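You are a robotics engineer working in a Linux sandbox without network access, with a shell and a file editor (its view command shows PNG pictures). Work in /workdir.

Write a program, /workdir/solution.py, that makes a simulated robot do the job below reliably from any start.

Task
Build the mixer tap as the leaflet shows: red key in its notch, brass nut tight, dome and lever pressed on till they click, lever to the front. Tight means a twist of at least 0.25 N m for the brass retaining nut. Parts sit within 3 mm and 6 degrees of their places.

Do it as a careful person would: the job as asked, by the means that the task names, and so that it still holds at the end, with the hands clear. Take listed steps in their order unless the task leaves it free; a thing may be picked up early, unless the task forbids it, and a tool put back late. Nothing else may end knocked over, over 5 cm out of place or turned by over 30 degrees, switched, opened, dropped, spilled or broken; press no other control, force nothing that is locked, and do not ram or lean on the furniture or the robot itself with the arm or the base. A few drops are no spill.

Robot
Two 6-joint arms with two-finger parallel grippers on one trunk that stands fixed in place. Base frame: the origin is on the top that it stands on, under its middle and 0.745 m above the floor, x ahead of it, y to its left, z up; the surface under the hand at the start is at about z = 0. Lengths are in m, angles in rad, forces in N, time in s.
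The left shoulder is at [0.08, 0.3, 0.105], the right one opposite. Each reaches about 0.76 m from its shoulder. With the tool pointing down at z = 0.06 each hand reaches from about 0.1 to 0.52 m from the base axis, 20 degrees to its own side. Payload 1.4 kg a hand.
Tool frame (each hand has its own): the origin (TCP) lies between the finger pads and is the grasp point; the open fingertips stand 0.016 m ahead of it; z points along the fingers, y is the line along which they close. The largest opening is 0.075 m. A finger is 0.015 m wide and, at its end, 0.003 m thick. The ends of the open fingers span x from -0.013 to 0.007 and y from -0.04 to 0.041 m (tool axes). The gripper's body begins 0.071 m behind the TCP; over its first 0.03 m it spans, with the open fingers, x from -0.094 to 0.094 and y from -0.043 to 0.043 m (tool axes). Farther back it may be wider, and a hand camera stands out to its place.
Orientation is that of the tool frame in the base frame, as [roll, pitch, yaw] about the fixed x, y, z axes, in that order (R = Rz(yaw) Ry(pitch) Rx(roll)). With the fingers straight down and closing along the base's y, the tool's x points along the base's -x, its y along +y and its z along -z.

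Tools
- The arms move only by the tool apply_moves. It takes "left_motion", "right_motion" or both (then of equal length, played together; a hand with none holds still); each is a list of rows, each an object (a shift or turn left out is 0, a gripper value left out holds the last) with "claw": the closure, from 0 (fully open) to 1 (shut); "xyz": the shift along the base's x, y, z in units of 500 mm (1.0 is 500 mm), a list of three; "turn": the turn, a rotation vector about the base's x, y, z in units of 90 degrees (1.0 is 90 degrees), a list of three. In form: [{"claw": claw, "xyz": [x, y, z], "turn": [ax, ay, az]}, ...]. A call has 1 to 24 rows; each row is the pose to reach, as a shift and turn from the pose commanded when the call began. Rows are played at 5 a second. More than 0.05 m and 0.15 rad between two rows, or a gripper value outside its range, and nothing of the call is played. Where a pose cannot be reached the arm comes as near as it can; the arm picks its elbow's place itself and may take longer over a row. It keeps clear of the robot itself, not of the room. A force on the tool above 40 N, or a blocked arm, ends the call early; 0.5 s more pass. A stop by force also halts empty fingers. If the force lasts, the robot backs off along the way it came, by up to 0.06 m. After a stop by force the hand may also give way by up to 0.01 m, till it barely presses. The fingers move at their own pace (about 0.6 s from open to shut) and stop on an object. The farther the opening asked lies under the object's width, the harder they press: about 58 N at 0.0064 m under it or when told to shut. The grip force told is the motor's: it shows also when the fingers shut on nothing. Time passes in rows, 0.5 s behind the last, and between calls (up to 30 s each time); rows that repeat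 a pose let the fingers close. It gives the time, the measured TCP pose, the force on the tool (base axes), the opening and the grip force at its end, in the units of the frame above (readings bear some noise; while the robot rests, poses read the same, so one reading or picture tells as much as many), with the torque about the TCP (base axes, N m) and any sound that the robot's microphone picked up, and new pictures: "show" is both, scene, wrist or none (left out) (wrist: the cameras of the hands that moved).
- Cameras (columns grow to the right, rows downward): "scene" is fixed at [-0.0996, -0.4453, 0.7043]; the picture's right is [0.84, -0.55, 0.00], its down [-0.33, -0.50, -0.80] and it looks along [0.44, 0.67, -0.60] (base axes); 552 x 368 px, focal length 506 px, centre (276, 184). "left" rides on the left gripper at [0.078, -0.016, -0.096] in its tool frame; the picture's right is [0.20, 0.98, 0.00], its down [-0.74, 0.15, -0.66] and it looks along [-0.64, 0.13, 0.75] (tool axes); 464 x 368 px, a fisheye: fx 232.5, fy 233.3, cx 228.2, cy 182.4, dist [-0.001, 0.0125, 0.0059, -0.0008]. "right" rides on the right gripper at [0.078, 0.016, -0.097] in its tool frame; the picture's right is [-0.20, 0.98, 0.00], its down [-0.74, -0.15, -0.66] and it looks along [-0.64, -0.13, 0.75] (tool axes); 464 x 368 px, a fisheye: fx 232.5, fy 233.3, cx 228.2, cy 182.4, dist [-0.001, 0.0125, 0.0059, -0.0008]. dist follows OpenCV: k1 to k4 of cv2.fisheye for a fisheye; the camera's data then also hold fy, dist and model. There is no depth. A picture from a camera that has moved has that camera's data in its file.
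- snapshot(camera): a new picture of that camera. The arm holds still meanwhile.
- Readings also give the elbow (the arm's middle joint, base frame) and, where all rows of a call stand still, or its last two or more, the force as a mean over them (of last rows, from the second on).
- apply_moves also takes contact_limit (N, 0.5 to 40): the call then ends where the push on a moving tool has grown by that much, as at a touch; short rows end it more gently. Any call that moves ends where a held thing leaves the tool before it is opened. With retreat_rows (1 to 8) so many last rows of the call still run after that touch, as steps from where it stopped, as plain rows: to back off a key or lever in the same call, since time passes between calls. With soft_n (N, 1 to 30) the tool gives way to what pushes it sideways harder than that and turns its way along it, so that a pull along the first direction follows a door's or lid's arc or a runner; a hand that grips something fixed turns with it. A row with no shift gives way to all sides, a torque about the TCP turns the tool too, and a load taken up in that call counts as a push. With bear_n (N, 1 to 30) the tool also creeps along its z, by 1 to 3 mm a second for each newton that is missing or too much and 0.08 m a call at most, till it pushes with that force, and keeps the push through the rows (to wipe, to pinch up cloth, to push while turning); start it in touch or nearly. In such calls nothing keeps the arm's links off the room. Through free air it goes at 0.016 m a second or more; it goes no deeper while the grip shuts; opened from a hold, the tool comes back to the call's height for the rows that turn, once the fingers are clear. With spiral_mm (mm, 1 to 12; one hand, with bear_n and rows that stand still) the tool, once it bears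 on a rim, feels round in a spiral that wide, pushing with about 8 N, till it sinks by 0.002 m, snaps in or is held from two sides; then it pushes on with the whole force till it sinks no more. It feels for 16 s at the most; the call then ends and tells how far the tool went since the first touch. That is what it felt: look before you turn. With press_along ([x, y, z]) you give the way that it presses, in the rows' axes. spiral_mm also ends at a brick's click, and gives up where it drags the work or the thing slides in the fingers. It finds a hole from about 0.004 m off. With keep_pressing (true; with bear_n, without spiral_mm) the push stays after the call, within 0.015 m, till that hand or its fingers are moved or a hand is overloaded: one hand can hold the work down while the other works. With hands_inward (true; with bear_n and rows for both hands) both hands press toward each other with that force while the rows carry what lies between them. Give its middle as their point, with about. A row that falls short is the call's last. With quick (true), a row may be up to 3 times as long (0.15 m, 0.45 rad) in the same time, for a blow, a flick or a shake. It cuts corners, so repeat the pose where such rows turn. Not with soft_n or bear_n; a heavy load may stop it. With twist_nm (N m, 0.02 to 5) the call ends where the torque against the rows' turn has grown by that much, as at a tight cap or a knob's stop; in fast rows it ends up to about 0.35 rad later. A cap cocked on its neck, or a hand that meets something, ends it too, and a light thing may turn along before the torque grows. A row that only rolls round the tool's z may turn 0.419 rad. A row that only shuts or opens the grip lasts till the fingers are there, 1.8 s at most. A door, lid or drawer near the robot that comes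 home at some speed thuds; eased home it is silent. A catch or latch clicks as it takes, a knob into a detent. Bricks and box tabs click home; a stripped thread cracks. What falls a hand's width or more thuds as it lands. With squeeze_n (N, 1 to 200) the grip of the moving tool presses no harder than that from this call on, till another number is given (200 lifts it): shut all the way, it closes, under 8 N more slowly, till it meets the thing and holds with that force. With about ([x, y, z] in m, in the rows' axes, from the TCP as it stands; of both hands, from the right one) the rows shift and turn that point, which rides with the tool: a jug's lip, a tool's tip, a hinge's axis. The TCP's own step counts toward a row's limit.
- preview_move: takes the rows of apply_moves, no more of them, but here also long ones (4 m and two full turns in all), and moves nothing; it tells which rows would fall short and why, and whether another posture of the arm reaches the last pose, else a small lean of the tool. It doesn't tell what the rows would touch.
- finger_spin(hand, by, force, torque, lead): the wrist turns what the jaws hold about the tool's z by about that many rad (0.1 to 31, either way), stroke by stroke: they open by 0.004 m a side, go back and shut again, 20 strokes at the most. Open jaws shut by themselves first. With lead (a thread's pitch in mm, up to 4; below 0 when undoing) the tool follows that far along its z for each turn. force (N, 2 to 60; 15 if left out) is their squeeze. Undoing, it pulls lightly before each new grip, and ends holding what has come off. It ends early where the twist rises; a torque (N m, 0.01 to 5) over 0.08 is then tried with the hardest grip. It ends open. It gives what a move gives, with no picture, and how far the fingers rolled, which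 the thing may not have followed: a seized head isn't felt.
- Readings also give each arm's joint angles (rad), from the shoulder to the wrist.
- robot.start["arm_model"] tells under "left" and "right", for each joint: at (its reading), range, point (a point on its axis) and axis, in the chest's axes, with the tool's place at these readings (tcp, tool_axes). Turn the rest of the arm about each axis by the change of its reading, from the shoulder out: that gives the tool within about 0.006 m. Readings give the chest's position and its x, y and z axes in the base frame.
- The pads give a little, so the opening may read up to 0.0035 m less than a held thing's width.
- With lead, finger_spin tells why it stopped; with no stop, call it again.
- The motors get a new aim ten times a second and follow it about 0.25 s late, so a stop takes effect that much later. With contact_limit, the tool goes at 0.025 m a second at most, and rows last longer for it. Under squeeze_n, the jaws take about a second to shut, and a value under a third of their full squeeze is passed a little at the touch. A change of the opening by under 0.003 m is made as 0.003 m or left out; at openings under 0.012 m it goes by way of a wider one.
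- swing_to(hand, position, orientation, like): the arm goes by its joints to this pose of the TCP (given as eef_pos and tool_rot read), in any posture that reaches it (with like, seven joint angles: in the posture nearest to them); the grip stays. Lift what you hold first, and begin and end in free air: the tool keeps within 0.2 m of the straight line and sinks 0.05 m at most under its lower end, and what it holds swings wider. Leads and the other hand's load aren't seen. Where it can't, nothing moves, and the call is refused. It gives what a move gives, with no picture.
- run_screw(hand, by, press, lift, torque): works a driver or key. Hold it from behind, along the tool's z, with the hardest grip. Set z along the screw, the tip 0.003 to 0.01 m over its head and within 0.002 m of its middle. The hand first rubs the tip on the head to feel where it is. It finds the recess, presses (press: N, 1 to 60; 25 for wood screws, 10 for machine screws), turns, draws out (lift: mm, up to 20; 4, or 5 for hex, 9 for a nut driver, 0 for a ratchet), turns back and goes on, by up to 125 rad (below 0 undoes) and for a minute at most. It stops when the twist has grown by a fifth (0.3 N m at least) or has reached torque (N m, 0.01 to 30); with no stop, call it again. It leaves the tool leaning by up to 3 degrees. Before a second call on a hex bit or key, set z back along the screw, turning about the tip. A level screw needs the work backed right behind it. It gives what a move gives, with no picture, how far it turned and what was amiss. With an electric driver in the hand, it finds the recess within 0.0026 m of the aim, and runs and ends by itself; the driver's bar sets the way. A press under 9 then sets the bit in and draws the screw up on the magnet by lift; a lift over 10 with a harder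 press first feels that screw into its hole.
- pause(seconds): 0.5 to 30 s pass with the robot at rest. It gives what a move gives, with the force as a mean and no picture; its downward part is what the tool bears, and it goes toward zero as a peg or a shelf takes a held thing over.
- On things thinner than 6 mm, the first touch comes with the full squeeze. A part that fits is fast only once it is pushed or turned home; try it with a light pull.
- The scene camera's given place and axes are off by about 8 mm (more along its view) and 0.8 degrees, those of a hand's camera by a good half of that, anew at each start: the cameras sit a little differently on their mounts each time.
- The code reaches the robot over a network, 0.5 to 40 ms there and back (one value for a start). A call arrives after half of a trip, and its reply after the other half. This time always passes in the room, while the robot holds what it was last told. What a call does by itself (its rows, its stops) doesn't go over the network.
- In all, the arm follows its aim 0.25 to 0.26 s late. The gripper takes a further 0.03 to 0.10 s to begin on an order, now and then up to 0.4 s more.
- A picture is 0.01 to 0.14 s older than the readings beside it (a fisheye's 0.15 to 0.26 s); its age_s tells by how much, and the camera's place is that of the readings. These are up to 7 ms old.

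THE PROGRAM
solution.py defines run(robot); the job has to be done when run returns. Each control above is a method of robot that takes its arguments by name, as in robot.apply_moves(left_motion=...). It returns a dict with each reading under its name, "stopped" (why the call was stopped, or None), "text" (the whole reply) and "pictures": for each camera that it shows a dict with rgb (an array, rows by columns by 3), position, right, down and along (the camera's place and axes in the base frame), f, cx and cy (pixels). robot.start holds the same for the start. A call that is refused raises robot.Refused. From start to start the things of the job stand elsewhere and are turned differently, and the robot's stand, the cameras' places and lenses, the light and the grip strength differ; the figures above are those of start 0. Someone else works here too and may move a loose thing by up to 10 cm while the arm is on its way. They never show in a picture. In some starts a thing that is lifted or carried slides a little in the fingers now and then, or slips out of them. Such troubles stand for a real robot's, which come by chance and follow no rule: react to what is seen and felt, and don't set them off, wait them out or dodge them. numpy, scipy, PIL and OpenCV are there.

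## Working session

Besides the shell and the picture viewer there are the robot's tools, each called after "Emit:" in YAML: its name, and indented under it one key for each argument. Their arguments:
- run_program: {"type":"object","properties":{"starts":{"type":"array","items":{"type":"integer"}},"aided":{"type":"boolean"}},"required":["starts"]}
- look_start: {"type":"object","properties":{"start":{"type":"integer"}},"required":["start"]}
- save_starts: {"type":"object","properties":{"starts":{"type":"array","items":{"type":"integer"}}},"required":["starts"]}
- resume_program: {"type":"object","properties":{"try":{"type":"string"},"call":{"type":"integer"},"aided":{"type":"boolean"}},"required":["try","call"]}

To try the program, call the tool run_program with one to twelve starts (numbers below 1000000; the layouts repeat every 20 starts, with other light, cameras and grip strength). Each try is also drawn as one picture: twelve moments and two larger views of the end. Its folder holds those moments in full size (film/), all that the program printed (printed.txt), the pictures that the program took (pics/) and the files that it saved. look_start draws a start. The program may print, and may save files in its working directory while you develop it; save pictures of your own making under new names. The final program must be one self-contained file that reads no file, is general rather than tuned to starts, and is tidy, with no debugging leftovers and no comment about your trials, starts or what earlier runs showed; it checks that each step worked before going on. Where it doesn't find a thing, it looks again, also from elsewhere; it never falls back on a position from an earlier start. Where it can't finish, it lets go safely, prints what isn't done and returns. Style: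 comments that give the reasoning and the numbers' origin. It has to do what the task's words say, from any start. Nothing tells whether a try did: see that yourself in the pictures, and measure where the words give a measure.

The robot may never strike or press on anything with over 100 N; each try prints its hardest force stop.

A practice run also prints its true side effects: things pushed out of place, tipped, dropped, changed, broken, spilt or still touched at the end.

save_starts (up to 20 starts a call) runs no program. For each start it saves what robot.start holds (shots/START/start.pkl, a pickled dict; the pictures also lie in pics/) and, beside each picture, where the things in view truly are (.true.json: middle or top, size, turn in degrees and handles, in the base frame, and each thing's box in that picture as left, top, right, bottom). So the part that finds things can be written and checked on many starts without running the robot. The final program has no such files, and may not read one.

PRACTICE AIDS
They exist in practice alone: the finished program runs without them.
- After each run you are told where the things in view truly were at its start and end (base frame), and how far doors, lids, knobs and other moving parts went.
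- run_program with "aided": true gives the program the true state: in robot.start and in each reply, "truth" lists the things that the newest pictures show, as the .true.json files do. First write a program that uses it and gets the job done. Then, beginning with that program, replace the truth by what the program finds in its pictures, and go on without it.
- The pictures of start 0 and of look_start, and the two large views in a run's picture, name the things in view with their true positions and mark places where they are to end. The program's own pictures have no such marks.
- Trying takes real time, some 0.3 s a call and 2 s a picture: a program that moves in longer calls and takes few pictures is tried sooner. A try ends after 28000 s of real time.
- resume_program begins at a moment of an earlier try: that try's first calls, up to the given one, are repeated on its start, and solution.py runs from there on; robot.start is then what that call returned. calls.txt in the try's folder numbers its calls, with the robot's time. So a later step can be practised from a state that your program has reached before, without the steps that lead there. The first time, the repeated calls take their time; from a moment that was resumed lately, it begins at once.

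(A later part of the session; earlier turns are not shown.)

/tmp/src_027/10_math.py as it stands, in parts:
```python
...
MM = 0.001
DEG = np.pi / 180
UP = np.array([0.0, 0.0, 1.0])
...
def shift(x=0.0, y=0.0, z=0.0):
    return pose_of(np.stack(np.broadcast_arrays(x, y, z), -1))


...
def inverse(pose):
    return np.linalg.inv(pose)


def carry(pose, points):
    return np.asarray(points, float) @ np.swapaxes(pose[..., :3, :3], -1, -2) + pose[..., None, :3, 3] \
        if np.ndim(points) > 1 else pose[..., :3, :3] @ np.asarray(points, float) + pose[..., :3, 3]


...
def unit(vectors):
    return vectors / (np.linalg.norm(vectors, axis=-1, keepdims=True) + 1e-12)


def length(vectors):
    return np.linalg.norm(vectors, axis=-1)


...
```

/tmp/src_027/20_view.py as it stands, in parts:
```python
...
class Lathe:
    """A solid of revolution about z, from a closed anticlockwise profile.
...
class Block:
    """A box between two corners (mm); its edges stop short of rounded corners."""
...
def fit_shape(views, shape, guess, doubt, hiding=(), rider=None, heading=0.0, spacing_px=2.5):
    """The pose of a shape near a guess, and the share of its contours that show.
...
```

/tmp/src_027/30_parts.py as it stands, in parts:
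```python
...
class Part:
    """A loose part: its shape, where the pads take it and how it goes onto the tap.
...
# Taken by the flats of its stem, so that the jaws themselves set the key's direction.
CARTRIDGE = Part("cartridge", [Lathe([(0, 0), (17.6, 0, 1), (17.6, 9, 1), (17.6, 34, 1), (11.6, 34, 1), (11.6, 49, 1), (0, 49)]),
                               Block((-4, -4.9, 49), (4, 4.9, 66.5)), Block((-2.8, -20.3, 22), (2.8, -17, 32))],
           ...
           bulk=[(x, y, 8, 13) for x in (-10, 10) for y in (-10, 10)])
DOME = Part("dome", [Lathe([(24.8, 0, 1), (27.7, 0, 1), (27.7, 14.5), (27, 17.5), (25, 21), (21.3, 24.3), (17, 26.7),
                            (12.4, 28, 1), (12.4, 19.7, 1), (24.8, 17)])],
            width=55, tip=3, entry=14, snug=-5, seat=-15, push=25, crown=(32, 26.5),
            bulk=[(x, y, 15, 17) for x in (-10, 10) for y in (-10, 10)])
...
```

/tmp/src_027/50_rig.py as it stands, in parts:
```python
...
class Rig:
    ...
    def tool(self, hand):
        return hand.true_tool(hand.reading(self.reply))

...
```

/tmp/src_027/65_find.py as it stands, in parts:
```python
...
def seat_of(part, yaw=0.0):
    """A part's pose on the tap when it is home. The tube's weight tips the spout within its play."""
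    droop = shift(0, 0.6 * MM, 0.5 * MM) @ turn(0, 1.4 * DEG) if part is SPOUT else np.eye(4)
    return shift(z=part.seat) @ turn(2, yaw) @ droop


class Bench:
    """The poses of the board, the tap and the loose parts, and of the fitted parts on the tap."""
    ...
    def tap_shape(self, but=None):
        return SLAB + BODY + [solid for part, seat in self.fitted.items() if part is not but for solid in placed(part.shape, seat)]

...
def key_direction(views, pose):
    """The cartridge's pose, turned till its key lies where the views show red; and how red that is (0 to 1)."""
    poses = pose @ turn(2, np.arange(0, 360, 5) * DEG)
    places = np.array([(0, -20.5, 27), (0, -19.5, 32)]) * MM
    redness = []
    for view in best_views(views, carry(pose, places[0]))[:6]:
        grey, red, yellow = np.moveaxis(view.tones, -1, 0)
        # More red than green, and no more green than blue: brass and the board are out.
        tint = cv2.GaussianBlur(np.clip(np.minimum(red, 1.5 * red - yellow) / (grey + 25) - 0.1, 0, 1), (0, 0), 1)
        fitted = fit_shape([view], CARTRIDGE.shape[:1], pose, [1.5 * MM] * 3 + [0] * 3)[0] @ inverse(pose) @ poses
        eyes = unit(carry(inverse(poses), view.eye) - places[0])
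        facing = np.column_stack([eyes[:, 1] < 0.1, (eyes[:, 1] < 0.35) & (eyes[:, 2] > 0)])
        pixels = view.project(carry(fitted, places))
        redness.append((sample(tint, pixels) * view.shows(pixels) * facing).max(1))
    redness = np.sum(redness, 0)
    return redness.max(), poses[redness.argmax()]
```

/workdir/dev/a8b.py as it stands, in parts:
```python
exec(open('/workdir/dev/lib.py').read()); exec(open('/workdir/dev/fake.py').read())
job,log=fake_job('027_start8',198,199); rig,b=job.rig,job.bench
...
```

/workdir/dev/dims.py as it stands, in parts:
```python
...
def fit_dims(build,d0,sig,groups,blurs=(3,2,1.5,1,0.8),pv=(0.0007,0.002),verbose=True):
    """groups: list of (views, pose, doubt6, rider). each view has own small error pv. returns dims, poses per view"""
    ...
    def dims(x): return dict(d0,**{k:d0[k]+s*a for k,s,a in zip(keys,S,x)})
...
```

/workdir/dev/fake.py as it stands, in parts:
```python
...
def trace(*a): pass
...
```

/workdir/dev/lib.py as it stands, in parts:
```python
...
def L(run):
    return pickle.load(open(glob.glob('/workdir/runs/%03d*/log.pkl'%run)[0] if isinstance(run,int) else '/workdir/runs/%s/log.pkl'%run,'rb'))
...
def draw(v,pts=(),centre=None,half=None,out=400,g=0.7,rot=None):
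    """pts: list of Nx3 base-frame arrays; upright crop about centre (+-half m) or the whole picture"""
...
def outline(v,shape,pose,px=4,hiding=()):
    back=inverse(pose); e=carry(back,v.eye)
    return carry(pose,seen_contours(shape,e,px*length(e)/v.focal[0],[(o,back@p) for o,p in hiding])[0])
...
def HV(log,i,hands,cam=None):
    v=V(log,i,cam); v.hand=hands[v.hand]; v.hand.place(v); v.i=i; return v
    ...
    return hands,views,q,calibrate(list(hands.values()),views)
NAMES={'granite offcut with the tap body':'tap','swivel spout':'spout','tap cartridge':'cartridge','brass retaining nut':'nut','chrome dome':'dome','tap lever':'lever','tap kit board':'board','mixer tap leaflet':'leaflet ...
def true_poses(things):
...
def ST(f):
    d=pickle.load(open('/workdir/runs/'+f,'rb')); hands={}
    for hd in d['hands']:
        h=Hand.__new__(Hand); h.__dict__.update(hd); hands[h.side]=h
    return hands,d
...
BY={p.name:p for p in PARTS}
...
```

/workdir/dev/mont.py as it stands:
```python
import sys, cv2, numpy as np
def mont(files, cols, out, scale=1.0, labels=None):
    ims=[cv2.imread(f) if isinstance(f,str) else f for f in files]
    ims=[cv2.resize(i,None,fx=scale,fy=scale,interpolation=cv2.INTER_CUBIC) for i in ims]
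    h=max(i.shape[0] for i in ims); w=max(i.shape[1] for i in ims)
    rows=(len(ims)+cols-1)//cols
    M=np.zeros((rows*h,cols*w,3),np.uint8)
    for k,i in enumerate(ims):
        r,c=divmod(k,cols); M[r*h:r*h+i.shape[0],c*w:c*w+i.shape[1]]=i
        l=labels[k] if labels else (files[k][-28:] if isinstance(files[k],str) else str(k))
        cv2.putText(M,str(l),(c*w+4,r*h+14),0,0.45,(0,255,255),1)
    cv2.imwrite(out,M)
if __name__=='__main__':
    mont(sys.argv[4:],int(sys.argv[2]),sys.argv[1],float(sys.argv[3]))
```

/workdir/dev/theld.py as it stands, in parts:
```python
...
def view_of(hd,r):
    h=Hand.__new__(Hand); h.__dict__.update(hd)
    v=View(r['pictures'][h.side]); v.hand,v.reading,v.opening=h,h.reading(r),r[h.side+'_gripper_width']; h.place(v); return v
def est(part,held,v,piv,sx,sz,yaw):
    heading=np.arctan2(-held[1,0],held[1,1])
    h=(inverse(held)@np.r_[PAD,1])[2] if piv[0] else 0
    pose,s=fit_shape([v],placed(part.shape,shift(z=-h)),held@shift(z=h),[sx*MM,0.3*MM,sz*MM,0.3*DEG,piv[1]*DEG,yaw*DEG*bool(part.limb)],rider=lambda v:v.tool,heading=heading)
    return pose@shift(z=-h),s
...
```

```bash
cd /workdir; cat > dev/score.py <<'E'
"""final truth of a run: yaws relative to the slab, offsets from the ideal places"""
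exec(open('/workdir/dev/lib.py').read())
for run in sorted(glob.glob('/workdir/runs/%s_start*'%sys.argv[1]),key=lambda r:int(r.split('start')[-1])):
    run=run.split('/')[-1]; log=L(run); T={}; T0={}
    for l in log:
        for t in l[2].get('truth',[]): T[NAMES.get(t['name'])]=t; T0.setdefault(NAMES.get(t['name']),t)
    if 'tap' not in T: print(run,'no truth'); continue
    y=T['tap']['yaw']; w=lambda a:(a+180)%360-180
    print('%-14s calls %4d'%(run,len(log)),' '.join('%s z%.0f y%+.0f t%d |'%(n[:3],T[n]['centre'][2]*1000,w(T[n]['yaw']-y)*(n in('spout','cartridge','lever')),T[n]['tilt']) for n in('spout','cartridge','nut','dome','lever')),
      'slab moved %.0f mm %.0f deg'%(length(np.subtract(T['tap']['centre'],T0['tap']['centre']))*1000,w(y-T0['tap']['yaw'])),open('/workdir/runs/%s/printed.txt'%run).read().count('Setback'))
E
OMP_NUM_THREADS=1 python3 dev/score.py 027
cat > dev/tinsp.py <<'E'
exec(open('/workdir/dev/lib.py').read())
for run in sorted(glob.glob('/workdir/runs/027_start*')):
    run=run.split('/')[-1]; log=None
    for line in open('/workdir/runs/%s/trace.txt'%run):
        w=line.split()
        if w[1:3]!=['on','tap']: continue
        n=int(w[0]); part=BY[w[3]]
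        sts=sorted(int(f.split('state')[-1][:-4]) for f in glob.glob('/workdir/runs/%s/state*.pkl'%run))
        k=[s for s in sts if s>=n]
        if not k or k[0]>n: continue
        hands,d=ST('%s/state%d.pkl'%(run,n)); log=log or L(run)
        b=Bench(); b.tap=d['tap']; b.fitted={BY[k]:v for k,v in d['fitted'].items()}
        v=HV(log,n,hands); guess=b.fitted[part]; res=[]
        for up in np.arange(0,part.entry-part.seat+3*MM,6*MM):
            tilt=(0.7 if up==0 else 2.5)*DEG
            pose,s=fit_shape([v],part.shape,b.tap@shift(z=up)@guess,[0.5*MM,0.5*MM,3*MM,tilt,tilt,3*DEG*part.keyed],[(b.tap_shape(part),b.tap)])
            res.append('%.0f:%.2f'%(((inverse(b.tap)@pose)[2,3]-part.seat)/MM,s))
        print(run,part.name[:3],line.split('T(')[-1].strip()[14:],' '.join(res),flush=True)
E
OMP_NUM_THREADS=1 python3 dev/tinsp.py
```

```text
027_start0     calls  334 spo z54 y-123 t90 | car z44 y+3 t4 | nut z16 y-0 t0 | dom z23 y-0 t0 | lev z25 y-23 t0 | slab moved 0 mm 0 deg 7
027_start1     calls  466 spo z113 y+0 t1 | car z143 y+0 t0 | nut z141 y+0 t0 | dom z144 y+0 t0 | lev z177 y+0 t0 | slab moved 0 mm 0 deg 0
027_start3     calls  515 spo z113 y+0 t1 | car z143 y-1 t0 | nut z141 y-0 t0 | dom z144 y-0 t0 | lev z177 y+1 t0 | slab moved 1 mm -1 deg 0
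027_start5     calls  465 spo z113 y+0 t2 | car z143 y+0 t0 | nut z141 y-0 t0 | dom z144 y+0 t0 | lev z177 y+0 t0 | slab moved 1 mm -1 deg 1
027_start6     calls  428 spo z113 y+0 t2 | car z143 y+0 t0 | nut z141 y+0 t0 | dom z206 y-0 t16 | lev z25 y-46 t0 | slab moved 0 mm 0 deg 4
027_start7     calls  327 spo z165 y+7 t4 | car z43 y-96 t0 | nut z16 y+0 t0 | dom z23 y-0 t0 | lev z25 y-96 t0 | slab moved 1 mm 0 deg 7
027_start8     calls 1380 spo z113 y+0 t2 | car z151 y+0 t2 | nut z149 y+0 t2 | dom z23 y-0 t0 | lev z16 y+16 t0 | slab moved 1 mm -1 deg 7
027_start9     calls  475 spo z114 y+1 t1 | car z143 y+0 t0 | nut z141 y+0 t0 | dom z144 y-0 t0 | lev z177 y+1 t0 | slab moved 1 mm 0 deg 1
027_start11    calls  447 spo z113 y+2 t1 | car z143 y+0 t0 | nut z141 y+0 t0 | dom z144 y+0 t0 | lev z177 y+0 t0 | slab moved 0 mm -1 deg 0
027_start12    calls  480 spo z113 y+1 t1 | car z143 y+0 t0 | nut z141 y+0 t0 | dom z144 y-0 t0 | lev z177 y+1 t0 | slab moved 1 mm 0 deg 0
027_start18    calls  545 spo z113 y-1 t1 | car z143 y+0 t0 | nut z141 y-0 t0 | dom z144 y-0 t0 | lev z177 y-4 t0 | slab moved 1 mm 0 deg 1
027_start19    calls  127 spo z114 y+0 t1 | car z43 y-122 t0 | nut z16 y-0 t0 | dom z23 y-0 t0 | lev z25 y-113 t0 | slab moved 1 mm 0 deg 7
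027_start1 spo  0.113], 79.0, 1, 0.065) 1:0.55 4:0.48 5:0.44 13:0.36 23:0.29 36:0.24 36:0.24 37:0.24 51:0.18 61:0.21 63:0.19 66:0.22 66:0.18
027_start1 car  0.143], 145.0, 0, 0.109) 0:0.64 2:0.65 8:0.43 21:0.26 23:0.26 26:0.29 34:0.26
027_start1 nut  0.141], -57.0, 0, 0.134) 0:0.60 0:0.60 14:0.36 14:0.35 18:0.15 25:0.11
027_start1 dom  0.144], -162.0, 0, 0.129) 3:0.45 4:0.48 11:0.31 20:0.24 20:0.23 25:0.16
027_start1 lev 0.177], 145.0, 0, 0.162) -1:0.55 -1:0.59 -1:0.58
027_start11 spo  0.114], -88.0, 0, 0.068) 1:0.52 2:0.52 8:0.41 10:0.39 31:0.21 31:0.21 36:0.23 51:0.24 54:0.27 54:0.27 55:0.24 65:0.21 68:0.20
027_start11 car  0.145], -90.0, 2, 0.111) 1:0.55 2:0.54 16:0.23 18:0.22 24:0.22 27:0.24 35:0.25
027_start11 nut 0.141], -76.0, 0, 0.134) 0:0.53 1:0.59 12:0.27 14:0.27 19:0.16 32:0.17
027_start11 dom 0.144], -54.0, 0, 0.129) -2:0.39 3:0.34 11:0.29 11:0.28 22:0.19 30:0.17
027_start11 lev  0.177], -91.0, 0, 0.162) -1:0.59 -0:0.59 -0:0.59
027_start12 spo  0.113], 56.0, 2, 0.065) 1:0.41 7:0.42 8:0.42 11:0.38 19:0.31 28:0.22 42:0.23 48:0.21 51:0.21 58:0.21 63:0.20 63:0.20 68:0.18
027_start12 car  0.143], 56.0, 1, 0.109) 1:0.61 3:0.65 4:0.65 21:0.28 25:0.33 26:0.33 34:0.31
027_start12 nut  0.141], -137.0, 0, 0.134) -1:0.48 -0:0.51 13:0.27 14:0.27 24:0.12 26:0.13
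027_start12 dom  0.144], -42.0, 0, 0.129) -0:0.45 2:0.48 11:0.24 22:0.24 23:0.24 23:0.23
027_start12 lev  0.177], 56.0, 0, 0.162) -0:0.49 -1:0.52 -0:0.50
027_start18 spo  0.114], -130.0, 1, 0.066) 1:0.51 5:0.50 8:0.45 14:0.41 15:0.42 26:0.25 30:0.23 51:0.19 53:0.20 56:0.20 57:0.19 68:0.18 69:0.18
027_start18 car .143], 16.0, 0, 0.109) 1:0.61 4:0.60 5:0.60 23:0.18 24:0.24 25:0.25 33:0.19
027_start18 nut  0.141], -65.0, 0, 0.134) 1:0.41 1:0.42 14:0.28 15:0.28 23:0.11 36:0.12
027_start18 dom  0.144], -65.0, 0, 0.129) 3:0.39 4:0.42 11:0.34 16:0.24 17:0.24 32:0.19
027_start18 lev  0.177], 11.0, 0, 0.162) -0:0.65 -0:0.66 0:0.65
027_start19 spo 0.114], 25.0, 1, 0.067) 0:0.59 2:0.58 3:0.55 5:0.52 20:0.31 26:0.28 38:0.24 45:0.23 46:0.23 58:0.24 62:0.28 63:0.28 67:0.21
027_start3 spo 0.114], -128.0, 0, 0.068) 2:0.60 3:0.59 4:0.55 7:0.48 22:0.23 24:0.22 33:0.21 47:0.18 47:0.18 59:0.18 59:0.18 65:0.16 67:0.16
027_start3 car  0.143], -124.0, 1, 0.109) 0:0.65 2:0.64 9:0.34 21:0.15 22:0.16 26:0.17 34:0.15
027_start3 nut 0.141], -142.0, 0, 0.134) 1:0.58 1:0.59 12:0.30 13:0.28 21:0.14 28:0.17
027_start3 dom 0.144], -170.0, 0, 0.129) 2:0.38 2:0.38 10:0.27 19:0.22 21:0.23 30:0.18
027_start3 lev  0.177], -123.0, 0, 0.162) 0:0.52 -0:0.52 6:0.45
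027_start5 spo  0.113], 1.0, 1, 0.065) 1:0.47 4:0.46 9:0.38 10:0.36 22:0.29 30:0.27 30:0.27 50:0.21 51:0.23 52:0.23 59:0.25 65:0.20 65:0.16
027_start5 car  0.143], -3.0, 1, 0.109) 1:0.58 2:0.61 9:0.30 17:0.19 25:0.18 26:0.18 34:0.19
027_start5 nut  0.141], -47.0, 0, 0.134) 0:0.49 0:0.50 13:0.25 15:0.24 23:0.11 36:0.15
027_start5 dom  0.144], 17.0, 0, 0.129) 2:0.38 3:0.38 10:0.28 19:0.27 19:0.26 29:0.14
027_start5 lev  0.177], -3.0, 0, 0.162) -0:0.64 -0:0.63 0:0.63
027_start6 spo  0.113], -43.0, 1, 0.065) 0:0.62 4:0.58 6:0.56 9:0.49 25:0.24 30:0.24 31:0.25 48:0.21 55:0.20 55:0.20 57:0.20 67:0.18 68:0.17
027_start6 car  0.143], -45.0, 1, 0.109) 1:0.64 3:0.68 11:0.34 23:0.25 24:0.24 26:0.24 34:0.21
027_start6 nut  0.141], -3.0, 0, 0.134) 0:0.57 1:0.62 13:0.27 13:0.26 25:0.13 25:0.14
027_start7 spo  0.165], 15.0, 4, 0.112) -4:0.33 3:0.31 16:0.26 19:0.29 22:0.26 31:0.28 35:0.29 44:0.27 56:0.58 56:0.58 56:0.59 56:0.60 57:0.60
027_start8 spo  0.114], -12.0, 1, 0.067) -2:0.51 1:0.47 3:0.44 20:0.31 20:0.31 26:0.24 36:0.24 40:0.24 47:0.19 58:0.19 59:0.19 68:0.15 81:0.16
027_start8 car  0.152], -16.0, 3, 0.118) -2:0.34 11:0.53 12:0.53 15:0.53 24:0.26 32:0.22 33:0.23
027_start9 spo  0.113], 107.0, 1, 0.065) 0:0.45 2:0.45 10:0.32 11:0.31 12:0.30 34:0.21 36:0.24 37:0.21 40:0.18 57:0.28 66:0.24 67:0.25 67:0.25
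027_start9 car 0.143], 106.0, 1, 0.109) 1:0.66 2:0.63 9:0.32 23:0.18 25:0.22 27:0.23 35:0.21
027_start9 nut 0.141], 135.0, 0, 0.134) 1:0.43 1:0.46 14:0.30 14:0.30 25:0.11 25:0.11
027_start9 dom 0.144], -37.0, 0, 0.129) 3:0.43 4:0.46 5:0.45 17:0.21 18:0.23 31:0.21
027_start9 lev  0.177], 107.0, 0, 0.162) 1:0.54 1:0.55 1:0.55
```

```bash
cd /workdir; cat > dev/adome.py <<'E'
exec(open('/workdir/dev/lib.py').read())
ims=[]
for s in (1,3,9,11):
    run='027_start%d'%s; log=L(run)
    n=[int(l.split()[0]) for l in open('/workdir/runs/%s/trace.txt'%run) if 'on tap dome' in l][0]
    hands,d=ST('%s/state%d.pkl'%(run,n)); b=Bench(); b.tap=d['tap']; b.fitted={BY[k]:v for k,v in d['fitted'].items()}
    v=HV(log,n,hands); c=carry(b.tap,[0,0,0])
    ims+=[draw(v,[],c,0.045,out=340),draw(v,[outline(v,DOME.shape,b.tap@seat_of(DOME),hiding=[(b.tap_shape(DOME),b.tap)]),outline(v,b.tap_shape(DOME),b.tap,hiding=[(DOME.shape,b.tap@seat_of(DOME))])],c,0.045,out=340)]
cv2.imwrite('viz/a.png',np.vstack([np.hstack(ims[0::2]),np.hstack(ims[1::2])]))
E
OMP_NUM_THREADS=1 python3 dev/adome.py; cat dev/dims.py
```

```text
exec(open('/workdir/dev/lib.py').read())
from scipy.spatial import cKDTree
def fit_dims(build,d0,sig,groups,blurs=(3,2,1.5,1,0.8),pv=(0.0007,0.002),verbose=True):
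    """groups: list of (views, pose, doubt6, rider). each view has own small error pv. returns dims, poses per view"""
    keys=[k for k in d0 if sig.get(k,sig['*'])>0]; S=np.array([sig.get(k,sig['*']) for k in keys])
    items=[(g,v) for g,G in enumerate(groups) for v in G[0]]
    nd=len(keys); ng=len(groups); x=np.zeros(nd+6*ng+6*len(items)); PV=np.repeat(pv,3)
    def dims(x): return dict(d0,**{k:d0[k]+s*a for k,s,a in zip(keys,S,x)})
    def pose(x,n):
        g,v=items[n]; G=groups[g]
        T=G[1]@twist(x[nd+6*g:nd+6*g+6]*np.array(G[2],float))
        if len(G)>3 and G[3]: T=v.tool@T
        return T@twist(x[nd+6*ng+6*n:][:6]*PV)
    def allc(shape,e,sp):
        o=[]
        for s in shape:
            p,d=s.contours(carry(inverse(s.pose),e),sp); o.append((carry(s.pose,p),d@s.pose[:3,:3].T))
        return np.vstack([a for a,b in o]),np.vstack([b for a,b in o])
    for blur in blurs:
        sh=build(dims(x)); pert=[]
        for k in range(nd):
            y=x.copy(); y[k]+=0.02/S[k]; pert.append(build(dims(y)))
        A=[];b=[];sup=[]
        for n,(g,v) in enumerate(items):
            T=pose(x,n); e=carry(inverse(T),v.eye); sp=2*length(e)/v.focal[0]
            p,d=seen_contours(sh,e,sp); u=v.project(carry(T,p)); k=v.shows(u); p,d,u=p[k],d[k],u[k]
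            if len(p)<5: continue
            t=unit(v.project(carry(T,p+d*1e-4))-u); N=np.c_[t[:,1],-t[:,0]]
            o,s=edge_peaks(v,u,N,np.ceil(3*blur)); s=s*np.exp(-.5*(o/blur)**2); j=s.argmax(1); r=np.arange(len(j)); w=np.sqrt(s[r,j]); sup.append(s[r,j].mean())
            J=np.zeros((len(p),len(x)))
            def foot(shape):
                q,dq=allc(shape,e,sp/3); i=cKDTree(np.c_[q,np.abs(dq)*.002]).query(np.c_[p,np.abs(d)*.002])[1]; q,dq=q[i],dq[i]
                return v.project(carry(T,q+dq*((p-q)*dq).sum(1)[:,None]))
            u0=foot(sh)
            for k in range(nd): J[:,k]=np.clip(((foot(pert[k])-u0)*N).sum(1)/0.02,-4,4)*S[k]
            for k in list(range(nd+6*g,nd+6*g+6))+list(range(nd+6*ng+6*n,nd+6*ng+6*n+6)):
                y=x.copy(); y[k]+=1e-3; J[:,k]=((v.project(carry(pose(y,n),p))-u)*N).sum(1)/1e-3
            A.append(J*w[:,None]); b.append(o[r,j]*w)
        A=np.vstack(A); b=np.concatenate(b); H=A.T@A+np.eye(len(x))
        x=x+np.linalg.solve(H,A.T@b-x)
    sd=np.sqrt(np.diag(np.linalg.inv(H)))[:nd]*S; D=dims(x)
    if verbose: print(' '.join('%s=%.2f(%.2f)'%(k,D[k],s) for k,s in zip(keys,sd)),'support',np.round(sup,2))
    return D,[pose(x,n) for n in range(len(items))],[v for g,v in items]
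def load0():
    hands={}
    for k,d in pickle.load(open('dev/hands0.pkl','rb')).items(): hands[k]=Hand.__new__(Hand); hands[k].__dict__.update(d)
    log=L(4); W={}
    for i,p in pickle.load(open('dev/poses4.pkl','rb')).items():
        v=W[i]=HV(log,i,hands); v.pose=p; v.tool=p@inverse(v.hand.mount)
    return hands,W
def load0():
    import os
    log=L(4); idx=pics(log); f='/workdir/dev/cache/r4.pkl'
    if not os.path.exists(f):
        hands,views,q,n=calib(log,idx); print(q,n,len(views))
        pickle.dump(({k:h.__dict__ for k,h in hands.items()},[v.pose for v in views]),open(f,'wb'))
    hd,poses=pickle.load(open(f,'rb')); hands={k:Hand(k,log[0][2]) for k in hd}
    for k in hd: hands[k].__dict__.update(hd[k])
    views=[HV(log,i,hands,h) for i in idx for h in log[i][2]['pictures'] if h!='scene']
    for v,p in zip(views,poses): v.pose=p; v.tool=p@inverse(v.hand.mount)
    return hands,dict(enumerate(views))
```

View /workdir/viz/a.png

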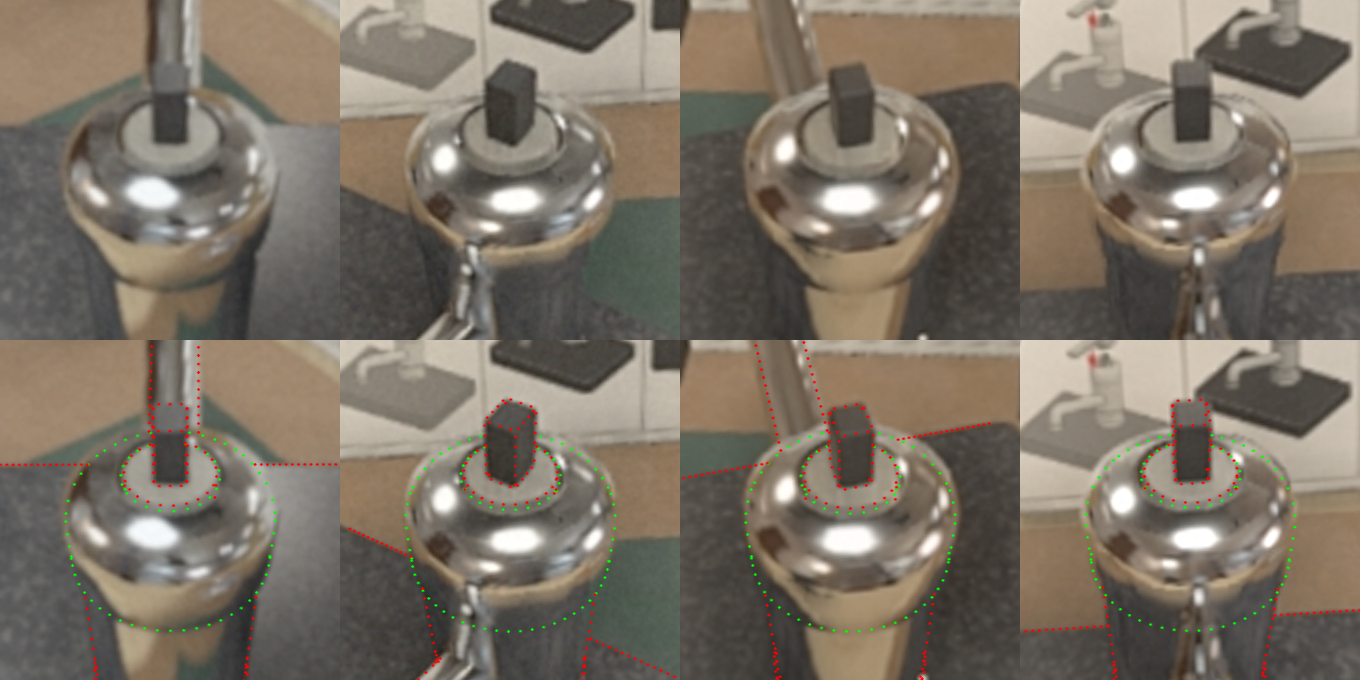

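```bash
cd /workdir; cat > dev/fdome.py <<'E'
exec(open('/workdir/dev/dims.py').read())
groups=[];cg=[]
for s in (1,3,5,9,11,12,18):
    run='027_start%d'%s; log=L(run); tr=open('/workdir/runs/%s/trace.txt'%run).read().split('\n')
    for name,G in (('dome',groups),('cartridge',cg)):
        n=[int(l.split()[0]) for l in tr if 'on tap '+name in l][0]
        hands,d=ST('%s/state%d.pkl'%(run,n))
        if name=='dome': G.append(([HV(log,n,hands)],d['tap']@seat_of(DOME),[0.0004,0.0004,0.0004,0.003,0.003,0]))
        k=[int(l.split()[0]) for l in tr if 'STATE taken' in l and int(l.split()[0])<n][-1]
        hands,d=ST('%s/state%d.pkl'%(run,k))
        G.append(([HV(log,k,hands)],d['grip'][2],[0.001,0.001,0.001,0.01,0.01,0.01*(name!='dome')],True))
def dome(D):
    return [Lathe([(24.8,0,1),(D['r'],0,1),(D['r'],D['h']),(D['r1'],18.5),(D['r2'],22),(22.5,D['z3']),(18,D['z4']),(D['ri'],D['top'],1),(D['ri'],19.7,1),(24.8,17)])]
D,P,Vs=fit_dims(dome,dict(r=27.7,h=15,r1=27.2,r2=25.2,z3=24.5,z4=27,ri=12.4,top=28),{'*':0.7,'r':0.15,'top':0.2,'h':0},groups,blurs=(2,1.5,1,0.8,0.8))
ims=[draw(v,[outline(v,dome(D),p)],carry(p,[0,0,.014]),0.04,out=330) for p,v in list(zip(P,Vs))[:8]]
def cart(D):
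    return [Lathe([(0,0),(D['rb'],0,1),(D['r'],D['band'],1),(D['r'],D['h'],1),(D['rc'],D['h'],1),(D['rc'],D['hc'],1),(0,D['hc'])]),Block((-4,-4.9,D['hc']),(4,4.9,D['top'])),Block((-2.8,-D['ky'],D['k0']),(2.8,-17,D['k1']))]
D,P,Vs=fit_dims(cart,dict(rb=17.6,r=17.6,band=9,h=34,rc=11.6,hc=49,top=66.5,ky=20.3,k0=22,k1=32),{'*':0.7,'r':0.2,'top':0.3},cg,blurs=(2,1.5,1,0.8,0.8))
ims+=[draw(v,[outline(v,cart(D),p)],carry(p,[0,0,.03]),0.045,out=330) for p,v in list(zip(P,Vs))[:4]]
cv2.imwrite('viz/a.png',np.vstack([np.hstack(ims[k:k+4]) for k in (0,4,8)]))
E
OMP_NUM_THREADS=1 python3 dev/fdome.py
```

```text
r=27.63(0.06) r1=27.16(0.14) r2=25.74(0.12) z3=25.25(0.13) z4=26.23(0.14) ri=12.51(0.05) top=27.84(0.07) support [0.42 0.54 0.32 0.47 0.39 0.58 0.32 0.46 0.32 0.52 0.55 0.68 0.34 0.53]
rb=17.09(0.09) r=17.60(0.05) band=10.37(0.13) h=33.90(0.13) rc=11.28(0.06) hc=49.24(0.14) top=66.33(0.18) ky=20.55(0.10) k0=22.38(0.22) k1=32.91(0.20) support [0.63 0.69 0.61 0.61 0.62 0.59 0.71]
```

View /workdir/viz/a.png

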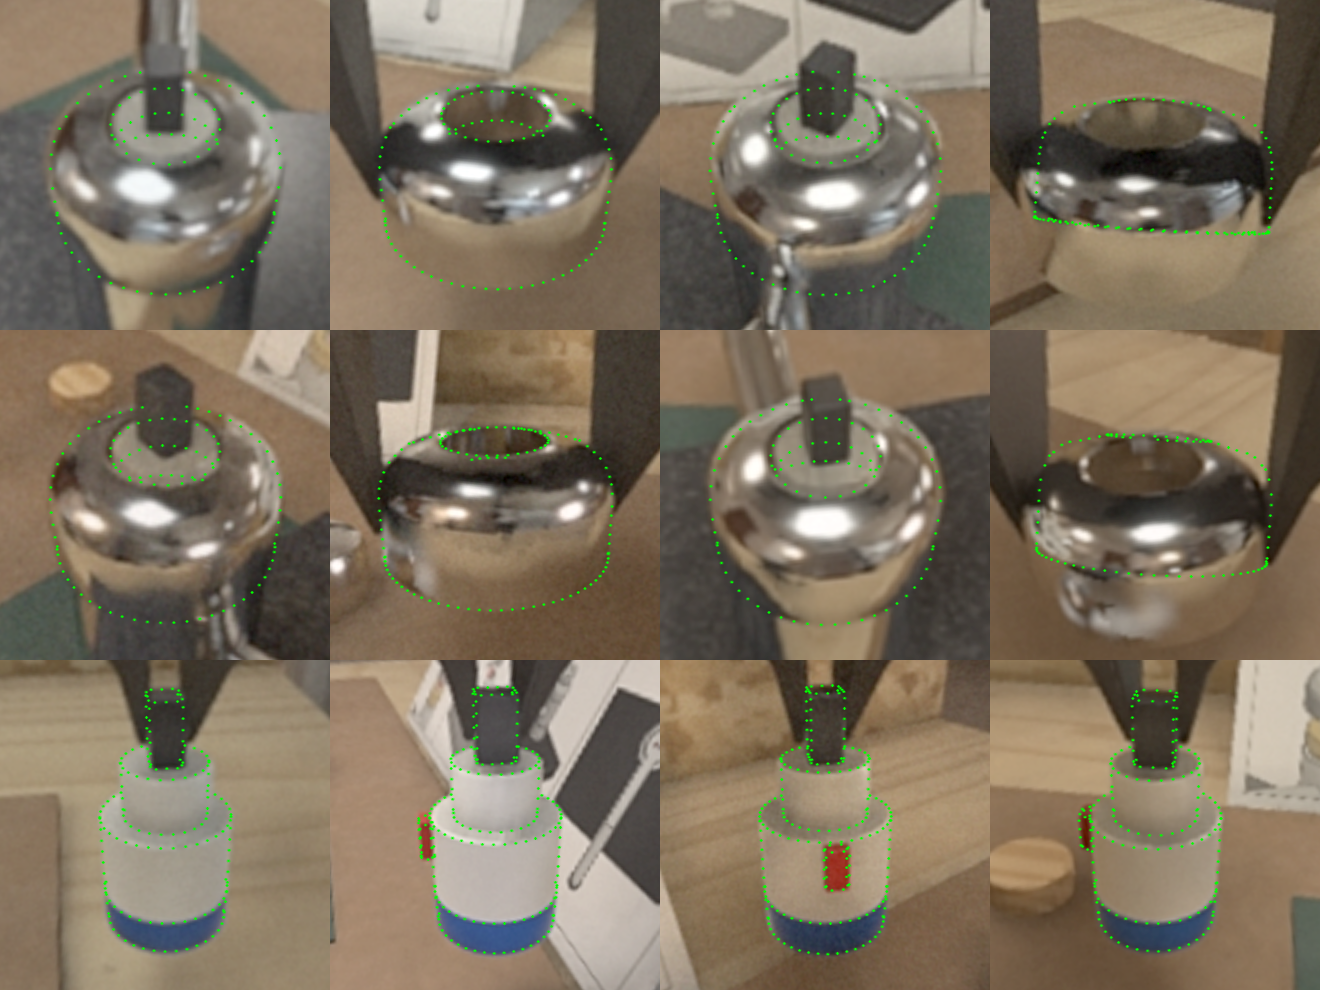

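```bash
cd /workdir; for s in 3 11; do awk '/plan dome/{p=1} /on tap dome/{print; p=0} p' runs/027_start$s/trace.txt | grep -v "lower\|press" | cut -c1-140; done; echo; grep -h " held " runs/027_start*/trace.txt | awk '{gsub(/\[|\]/,""); if (($3*$3+$4*$4+$5*$5>6)||($6*$6+$7*$7+$8*$8>9)) print}' | cut -c1-120
```

```text
359 plan dome right 3.60 32.00 True
364 see dome [-0.6 0.8 0.5 0 0 0] 0.46 T([0.337, -0.211, 0.023], -113.0, 0, 0.009)
366 see dome [0.4 -0.1 -0.7 0 0 0] 0.47 T([0.337, -0.211, 0.023], -113.0, 0, 0.009)
371 see dome [-0.5 -0.2 0.2 0 0 0] 0.55 T([0.337, -0.211, 0.023], -113.0, 0, 0.009)
377 held [-0.7 -0.4 -1.4 -0.1 -1.4 0] 0.50 T([0.336, -0.212, 0.071], -113.0, 1, 0.057)
379 held [0 -0.3 0.8 -0 1.1 0] 0.48 T([0.282, -0.419, 0.066], 157.0, 1, 0.051)
389 plan dome right 3.67 32.00 True
392 see dome [-0 -0.8 0.7 0 0 0] 0.42 T([0.279, -0.422, 0.014], 156.0, 0, 0.0)
395 see dome [0.1 -0 -0.4 0 0 0] 0.45 T([0.279, -0.422, 0.014], 156.0, 0, 0.0)
397 see dome [-0.3 0.3 0.1 0 0 0] 0.57 T([0.279, -0.422, 0.014], 156.0, 0, 0.0)
400 held [-0.4 -0.4 -1.4 -0.1 -1.7 0] 0.41 T([0.278, -0.423, 0.061], 156.0, 1, 0.046)
402 held [0.1 -0.1 0.2 0 0.4 -0] 0.41 T([0.191, -0.12, 0.065], 156.0, 2, 0.05)
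412 plan dome left 1.87 24.00 True
418 see dome [0.6 2.1 2.1 0 0 0] 0.46 T([0.191, -0.119, 0.014], 157.0, 0, 0.0)
420 see dome [0.5 0 -0.4 0 0 0] 0.43 T([0.191, -0.119, 0.014], 157.0, 0, 0.0)
423 see dome [0.2 0.2 0.2 0 0 0] 0.47 T([0.191, -0.119, 0.014], 157.0, 0, 0.0)
426 held [-1.2 -0.1 -1.9 0 31 -0] 0.39 T([0.191, -0.117, 0.06], 157.0, 1, 0.045)
426 STATE taken
428 held [-3.2 0 1.7 0 1.8 -0] 0.48 T([0.355, 0.11, 0.2], -167.0, 31, 0.169)
428 see tap [-1.5 0.4 -0 -0.2 -0.1 -0.1] 0.53
431 held [3.5 0.4 0.1 0 -32.4 -0] 0.54 T([0.351, 0.114, 0.178], -166.0, 33, 0.146)
431 see tap [-0.3 -1.4 0.2 -0.2 -0.3 0.3] 0.48
437 held [0 -0 -0.5 -0 -1.5 0] 0.55 T([0.359, 0.109, 0.176], -169.0, 1, 0.161)
437 see tap [0.5 1.4 1 0.1 0.3 -0.4] 0.54
450 STATE in
459 !!  snap 
463 see tap [0.5 -0.5 -0.2 0.1 0.3 0] 0.61
463 on tap dome [-0.4 -0.1 -13 -0.1 0 157.5] 0.39 T([0.359, 0.11, 0.144], -170.0, 0, 0.129)
339 plan dome left 2.99 24.00 True
342 see dome [-0.1 0.1 3.8 0 0 0] 0.45 T([0.347, -0.129, 0.023], -90.0, 0, 0.009)
346 see dome [0.1 -0.2 -0.5 0 0 0] 0.44 T([0.347, -0.129, 0.023], -90.0, 0, 0.009)
349 see dome [-0.7 0.1 0.5 0 0 0] 0.47 T([0.347, -0.129, 0.023], -90.0, 0, 0.009)
352 held [-0.5 -0.1 -0.4 -0.1 -1.1 0] 0.39 T([0.348, -0.128, 0.071], -91.0, 0, 0.057)
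352 STATE taken
354 held [0.3 -0 -0.4 -0 0.3 0] 0.50 T([0.404, 0.169, 0.2], -54.0, 1, 0.185)
354 see tap [-0.2 0.2 0.8 0 -0.3 0.1] 0.64
359 held [0.1 0.2 0.4 0 0.7 -0] 0.52 T([0.407, 0.171, 0.184], -53.0, 0, 0.169)
359 see tap [-0.8 -1.1 -0.4 -0.1 0.1 -0.3] 0.66
365 held [0.1 0 -0.2 -0.1 -0.7 0] 0.55 T([0.406, 0.17, 0.176], -54.0, 0, 0.162)
365 see tap [0.4 0.4 0.5 0 0.1 0] 0.67
376 dab [0.8 1.6 1.5 0.9 -0.2 0.1] [1 -0.6 1] [0.25 1] T([0.405, 0.17, 0.159], -54.0, 2, 0.144)
377 STATE in
386 !!  snap 
390 see tap [0.8 0.7 -0.6 0.1 0.1 0.2] 0.72
390 on tap dome [-0.4 0.2 -16.7 -0.1 0.1 172.5] 0.39 T([0.405, 0.17, 0.144], -54.0, 0, 0.129)

54 !! stopped in row 4 (left hand): the held thing left the tool; the commanded pose is now the   
54 setback stopped in row 4 (left hand): the held thing left the tool
157 held 0.8 -0.2 1.8 0 3.9 -0 0.53 T(0.337, -0.327, 0.079, 88.0, 1, 0.045)
425 held -2.1 -0.1 -3 -0.1 4.7 -0.1 0.54 T(0.352, -0.399, 0.049, 123.0, 1, 0.032)
427 held -0.7 -0.1 -1.3 -1.6 -5.8 -2.5 0.67 T(0.28, 0.114, 0.221, 148.0, 5, 0.2)
120 held 0.1 -0 2.1 0.1 3.6 -0 0.55 T(0.483, -0.055, 0.095, 170.0, 0, 0.061)
146 held 0 -0 2.9 -0.1 3 0 0.53 T(0.156, -0.001, 0.081, -56.0, 0, 0.047)
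124 held -2.2 0.4 0.3 -0.3 -3.9 -1.3 0.53 T(0.26, 0.438, 0.068, -59.0, 21, -0.014)
126 held -1.1 0.1 0.8 -0.2 -2.9 -0.8 0.56 T(0.265, 0.21, 0.215, -129.0, 5, 0.159)
235 held 2.3 -0 0.4 0.1 4.1 -0.1 0.48 T(0.319, 0.149, 0.187, 14.0, 1, 0.153)
494 held -2 0.2 1.6 -1.4 4.2 -3.2 0.61 T(0.154, -0.042, 0.059, -2.0, 1, 0.042)
138 held 1.9 0 -2.7 -0 1.1 0 0.51 T(0.357, 0.11, 0.182, -124.0, 1, 0.148)
426 held -1.2 -0.1 -1.9 0 31 -0 0.39 T(0.191, -0.117, 0.06, 157.0, 1, 0.045)
428 held -3.2 0 1.7 0 1.8 -0 0.48 T(0.355, 0.11, 0.2, -167.0, 31, 0.169)
431 held 3.5 0.4 0.1 0 -32.4 -0 0.54 T(0.351, 0.114, 0.178, -166.0, 33, 0.146)
53 held -6.8 0.4 2.1 2 -14.3 7.4 0.47 T(0.324, 0.424, 0.062, -169.0, 27, -0.029)
172 held -0.1 -0.2 3 -0.1 3.2 0 0.54 T(0.161, -0.001, 0.083, -120.0, 2, 0.049)
157 held 0.7 0.6 -3.7 0.1 -1 -0 0.51 T(0.436, 0.095, 0.09, 71.0, 0, 0.056)
369 held -1.5 0 -4.2 -0 28.3 0 0.38 T(0.305, -0.088, 0.068, -90.0, 2, 0.053)
371 held 3.2 0.1 1 0 -19.8 -0 0.45 T(0.231, 0.169, 0.196, -40.0, 29, 0.165)
373 held -2.8 0.6 1.6 0.2 -11.5 -0.1 0.51 T(0.237, 0.17, 0.181, -36.0, 9, 0.162)
```

```bash
cd /workdir; python3 - <<'E'
import re
p='src/30_parts.py'; s=open(p).read()
a=s.index('CARTRIDGE = Part('); b=s.index('                 width=9')
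s=s[:a]+'''CARTRIDGE = Part("cartridge", [Block((-4, -4.9, 49), (4, 4.9, 66.4)), Block((-2.8, -20.5, 22.3), (2.8, -17, 32.8)),
                               Lathe([(0, 0), (17.1, 0, 1), (17.6, 10.4, 1), (17.6, 34, 1), (11.3, 34, 1), (11.3, 49.2, 1), (0, 49.2)])],
'''+s[b:]
a=s.index('DOME = Part('); b=s.index('            width=55')
s=s[:a]+'''DOME = Part("dome", [Lathe([(24.8, 0, 1), (27.6, 0, 1), (27.6, 15), (27.2, 18.5), (25.7, 22), (22.4, 25), (18, 26.8),
                            (12.5, 27.9, 1), (12.5, 19.7, 1), (24.8, 17)])],
'''+s[b:]
open(p,'w').write(s)
p='src/65_find.py'; s=open(p).read()
s=s.replace("CARTRIDGE.shape[:1]","CARTRIDGE.shape[-1:]"); open(p,'w').write(s)
E
cat > dev/theld2.py <<'E'
import sys; names=sys.argv[1:]
src=open('/workdir/dev/theld.py').read().split("if __name__")[0]; exec(src)
def signed(pose,tool):
    x=unit(np.cross(tool[:3,1],UP)); return np.degrees(pose[:3,2]@x)
for run,hd,name,held0,vs in C:
    if name not in names: continue
    part=BY[name]; V_=[view_of(hd,r) for r,t,i in vs]
    line='%-12s %-9s lean %2.0f T tilt %s |'%(run,name,np.degrees(np.arccos(-V_[0].tool[2,2])),[t['tilt'] for r,t,i in vs])
    line+=' prior %s |'%' '.join('%4.1f'%signed(v.tool@held0,v.tool) for v in V_)
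    for args in (((1,2),1,1,2),((1,6),1.5,2,2)):
        res=[est(part,held0,v,*args) for v in V_]
        line+=' %s %.2f |'%(' '.join('%4.1f'%signed(v.tool@h,v.tool) for v,(h,s) in zip(V_,res)),np.mean([s for h,s in res]))
    print(line,flush=True)
E
OMP_NUM_THREADS=1 python3 dev/theld2.py cartridge dome nut lever spout | sort -k2,2 -s
```

```text
027_start1   cartridge lean 36 T tilt [1, 0, 1] | prior -0.2  0.2  0.1 |  0.1  1.8  1.9 0.55 | -0.3  1.7  2.1 0.56 |
027_start3   cartridge lean 41 T tilt [1, 1, 1] | prior  0.1 -1.7 -1.6 |  0.8 -1.0  0.0 0.55 |  1.1 -0.9  0.4 0.55 |
027_start5   cartridge lean 41 T tilt [1, 1, 1] | prior  0.2 -0.3 -0.5 |  0.1 -0.1  0.3 0.58 | -0.1 -0.2  0.2 0.59 |
027_start6   cartridge lean 25 T tilt [1, 0, 1] | prior -0.0  0.6  0.2 |  0.4  1.5  1.2 0.62 |  0.2  1.6  1.2 0.62 |
027_start8   cartridge lean 31 T tilt [4, 4, 4] | prior  0.6  1.0  0.8 |  0.9  2.2  2.8 0.47 |  0.7  3.6  3.9 0.48 |
027_start9   cartridge lean 33 T tilt [2, 2, 1] | prior -0.3  0.6 -0.7 |  0.8  2.4  1.1 0.52 |  0.9  2.6  1.3 0.52 |
027_start1   dome      lean 23 T tilt [1, 1, 1] | prior -0.2 -0.4 -0.2 |  0.3  0.6  0.4 0.53 |  0.5  0.8  0.6 0.53 |
027_start3   dome      lean 55 T tilt [31, 33, 1] | prior -0.3 -2.0 28.9 |  0.4  0.0 28.7 0.36 |  2.1  4.2 26.8 0.32 |
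027_start5   dome      lean 33 T tilt [0, 1, 1] | prior -0.7  0.6  0.3 | -1.8  0.6  0.9 0.56 | -2.5  0.5  0.9 0.56 |
027_start9   dome      lean 48 T tilt [29, 9, 3] | prior -0.4 19.3 29.8 |  0.1 20.0 28.0 0.35 |  5.1 28.2 35.3 0.37 |
027_start1   lever     lean 32 T tilt [5, 2, 1] | prior -0.4  5.5  5.2 | -6.2  2.5  2.5 0.59 | -6.3  2.4  2.6 0.60 |
027_start3   lever     lean 27 T tilt [1, 0, 0] | prior  0.4 -0.6 -0.2 | -0.4 -0.3  0.3 0.52 | -0.3 -0.3  0.3 0.52 |
027_start5   lever     lean 29 T tilt [1, 1, 1] | prior -1.0  0.2  0.6 | -1.2 -0.5 -0.6 0.51 | -1.3 -0.8 -0.8 0.51 |
027_start9   lever     lean 28 T tilt [1, 1, 1] | prior -0.1 -0.4 -0.2 |  0.6 -0.6  0.2 0.67 |  0.0 -0.1  0.2 0.66 |
027_start1   nut       lean 28 T tilt [0, 0, 1] | prior -0.4 -0.1  0.4 | -0.5 -0.3  0.2 0.76 | -0.5 -0.3  0.2 0.76 |
027_start3   nut       lean 37 T tilt [1, 0, 0] | prior -0.9 -0.4 -0.0 | -1.4 -0.6 -0.2 0.72 | -1.4 -0.7 -0.2 0.72 |
027_start5   nut       lean 32 T tilt [0, 1, 1] | prior -0.5 -0.6 -1.1 |  0.1  0.1 -0.7 0.58 |  0.2  0.2 -0.6 0.58 |
027_start6   nut       lean 41 T tilt [1, 0, 0] | prior -1.0 -0.0 -0.2 | -1.6 -0.1 -0.3 0.69 | -1.6 -0.1 -0.3 0.69 |
027_start8   nut       lean 28 T tilt [1, 0, 1] | prior  0.4 -0.2  0.5 | -0.5 -1.2 -0.6 0.60 | -0.5 -1.3 -0.6 0.60 |
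027_start8   nut       lean 27 T tilt [2, 1, 1] | prior  0.2 -0.7 -1.1 |  1.0  0.2 -0.2 0.60 |  1.0  0.2 -0.2 0.60 |
027_start9   nut       lean 24 T tilt [1, 2, 1] | prior -0.1  1.4  0.7 | -1.1  1.1  1.3 0.54 | -1.1  1.1  1.6 0.54 |
027_start1   spout     lean 22 T tilt [3, 1, 1] | prior  1.9 -0.6 -0.9 |  2.6  0.2  0.0 0.57 |  2.6  0.3  0.1 0.57 |
027_start3   spout     lean 23 T tilt [2, 1, 1] | prior -1.0 -1.2 -1.3 | -0.4 -0.4 -0.4 0.51 | -0.3 -0.2 -0.4 0.51 |
027_start5   spout     lean 23 T tilt [4, 1, 1] | prior  2.0 -2.5 -2.9 |  4.3 -0.2 -0.5 0.55 |  4.3 -0.1 -0.5 0.55 |
027_start6   spout     lean 19 T tilt [3, 0, 0] | prior -0.6 -0.3 -0.6 | -0.6  0.3  0.1 0.56 | -0.6  0.3  0.1 0.56 |
027_start7   spout     lean 19 T tilt [1, 0, 1] | prior  1.3 -0.2 -0.9 |  1.4 -0.0 -0.6 0.62 |  1.4 -0.0 -0.7 0.62 |
027_start8   spout     lean 22 T tilt [2, 1, 1] | prior  1.3 -0.2 -0.4 |  1.3  0.0 -0.0 0.47 |  1.2 -1.6 -0.0 0.48 |
027_start9   spout     lean 22 T tilt [1, 1, 2] | prior  1.4 -0.6 -1.3 |  2.1  0.7  0.2 0.55 |  2.3 -0.6  0.4 0.54 |
027_start11  cartridge lean 29 T tilt [1, 1, 2] | prior  0.3 -0.6 -1.5 |  1.2  0.8 -0.1 0.58 |  1.3  0.8  0.0 0.58 |
027_start12  cartridge lean 27 T tilt [0, 1, 2] | prior  0.1 -0.9 -1.5 |  1.5  0.6  0.1 0.60 |  1.4  0.4 -0.1 0.60 |
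027_start18  cartridge lean 37 T tilt [1, 1, 3] | prior -0.7 -0.2 -4.3 |  0.1  2.0 -2.2 0.49 |  0.7  2.8 -1.5 0.51 |
027_start11  dome      lean 23 T tilt [1, 0, 0] | prior -0.1 -0.7 -1.0 |  0.5  0.1 -1.0 0.52 |  1.3  0.6 -0.9 0.54 |
027_start12  dome      lean 36 T tilt [1, 1, 1] | prior -0.5 -0.6 -1.2 |  0.0  0.1 -0.4 0.62 |  0.2  0.3 -0.3 0.61 |
027_start18  dome      lean 23 T tilt [1, 0, 1] | prior  0.4  0.1  0.3 |  0.2 -1.6 -1.6 0.54 |  0.0 -1.7 -1.7 0.54 |
027_start11  lever     lean 21 T tilt [2, 2, 3] | prior  0.3  0.5  0.6 | -0.5 -0.5 -0.4 0.56 | -0.0 -0.5 -0.4 0.55 |
027_start12  lever     lean 23 T tilt [2, 1, 1] | prior -0.4 -0.6 -0.7 | -0.1 -0.4 -0.6 0.60 | -0.1 -0.3 -0.4 0.61 |
027_start18  lever     lean 29 T tilt [5, 4, 3] | prior -0.8  0.7  0.9 | -2.5 -1.0 -0.3 0.56 | -3.6 -0.2  0.7 0.57 |
027_start11  nut       lean 31 T tilt [1, 1, 1] | prior  1.1  1.2  0.9 |  0.4  0.5  0.3 0.66 |  0.4  0.4  0.3 0.66 |
027_start12  nut       lean 40 T tilt [1, 1, 1] | prior -0.4 -0.4 -0.4 | -0.3 -0.3 -0.3 0.70 | -0.3 -0.3 -0.3 0.70 |
027_start18  nut       lean 36 T tilt [2, 1, 1] | prior -1.9  0.9 -0.3 | -2.6  0.5 -0.8 0.76 | -2.6  0.5 -0.9 0.76 |
027_start11  spout     lean 20 T tilt [1, 1, 1] | prior  0.0 -1.0 -0.6 |  0.6 -0.5 -0.0 0.56 |  0.6 -0.5 -0.1 0.56 |
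027_start12  spout     lean 20 T tilt [4, 1, 1] | prior  2.6  0.9  0.0 |  1.4  1.6  1.0 0.52 |  1.3  1.6  1.1 0.52 |
027_start18  spout     lean 18 T tilt [5, 1, 1] | prior -1.7  2.6  2.4 | -4.7 -0.2 -0.5 0.57 | -4.8 -0.3 -0.3 0.57 |
027_start19  spout     lean 15 T tilt [2, 0, 0] | prior  1.1 -0.3 -0.3 |  1.2 -0.1 -0.1 0.64 |  1.2 -0.2 -0.0 0.64 |
```

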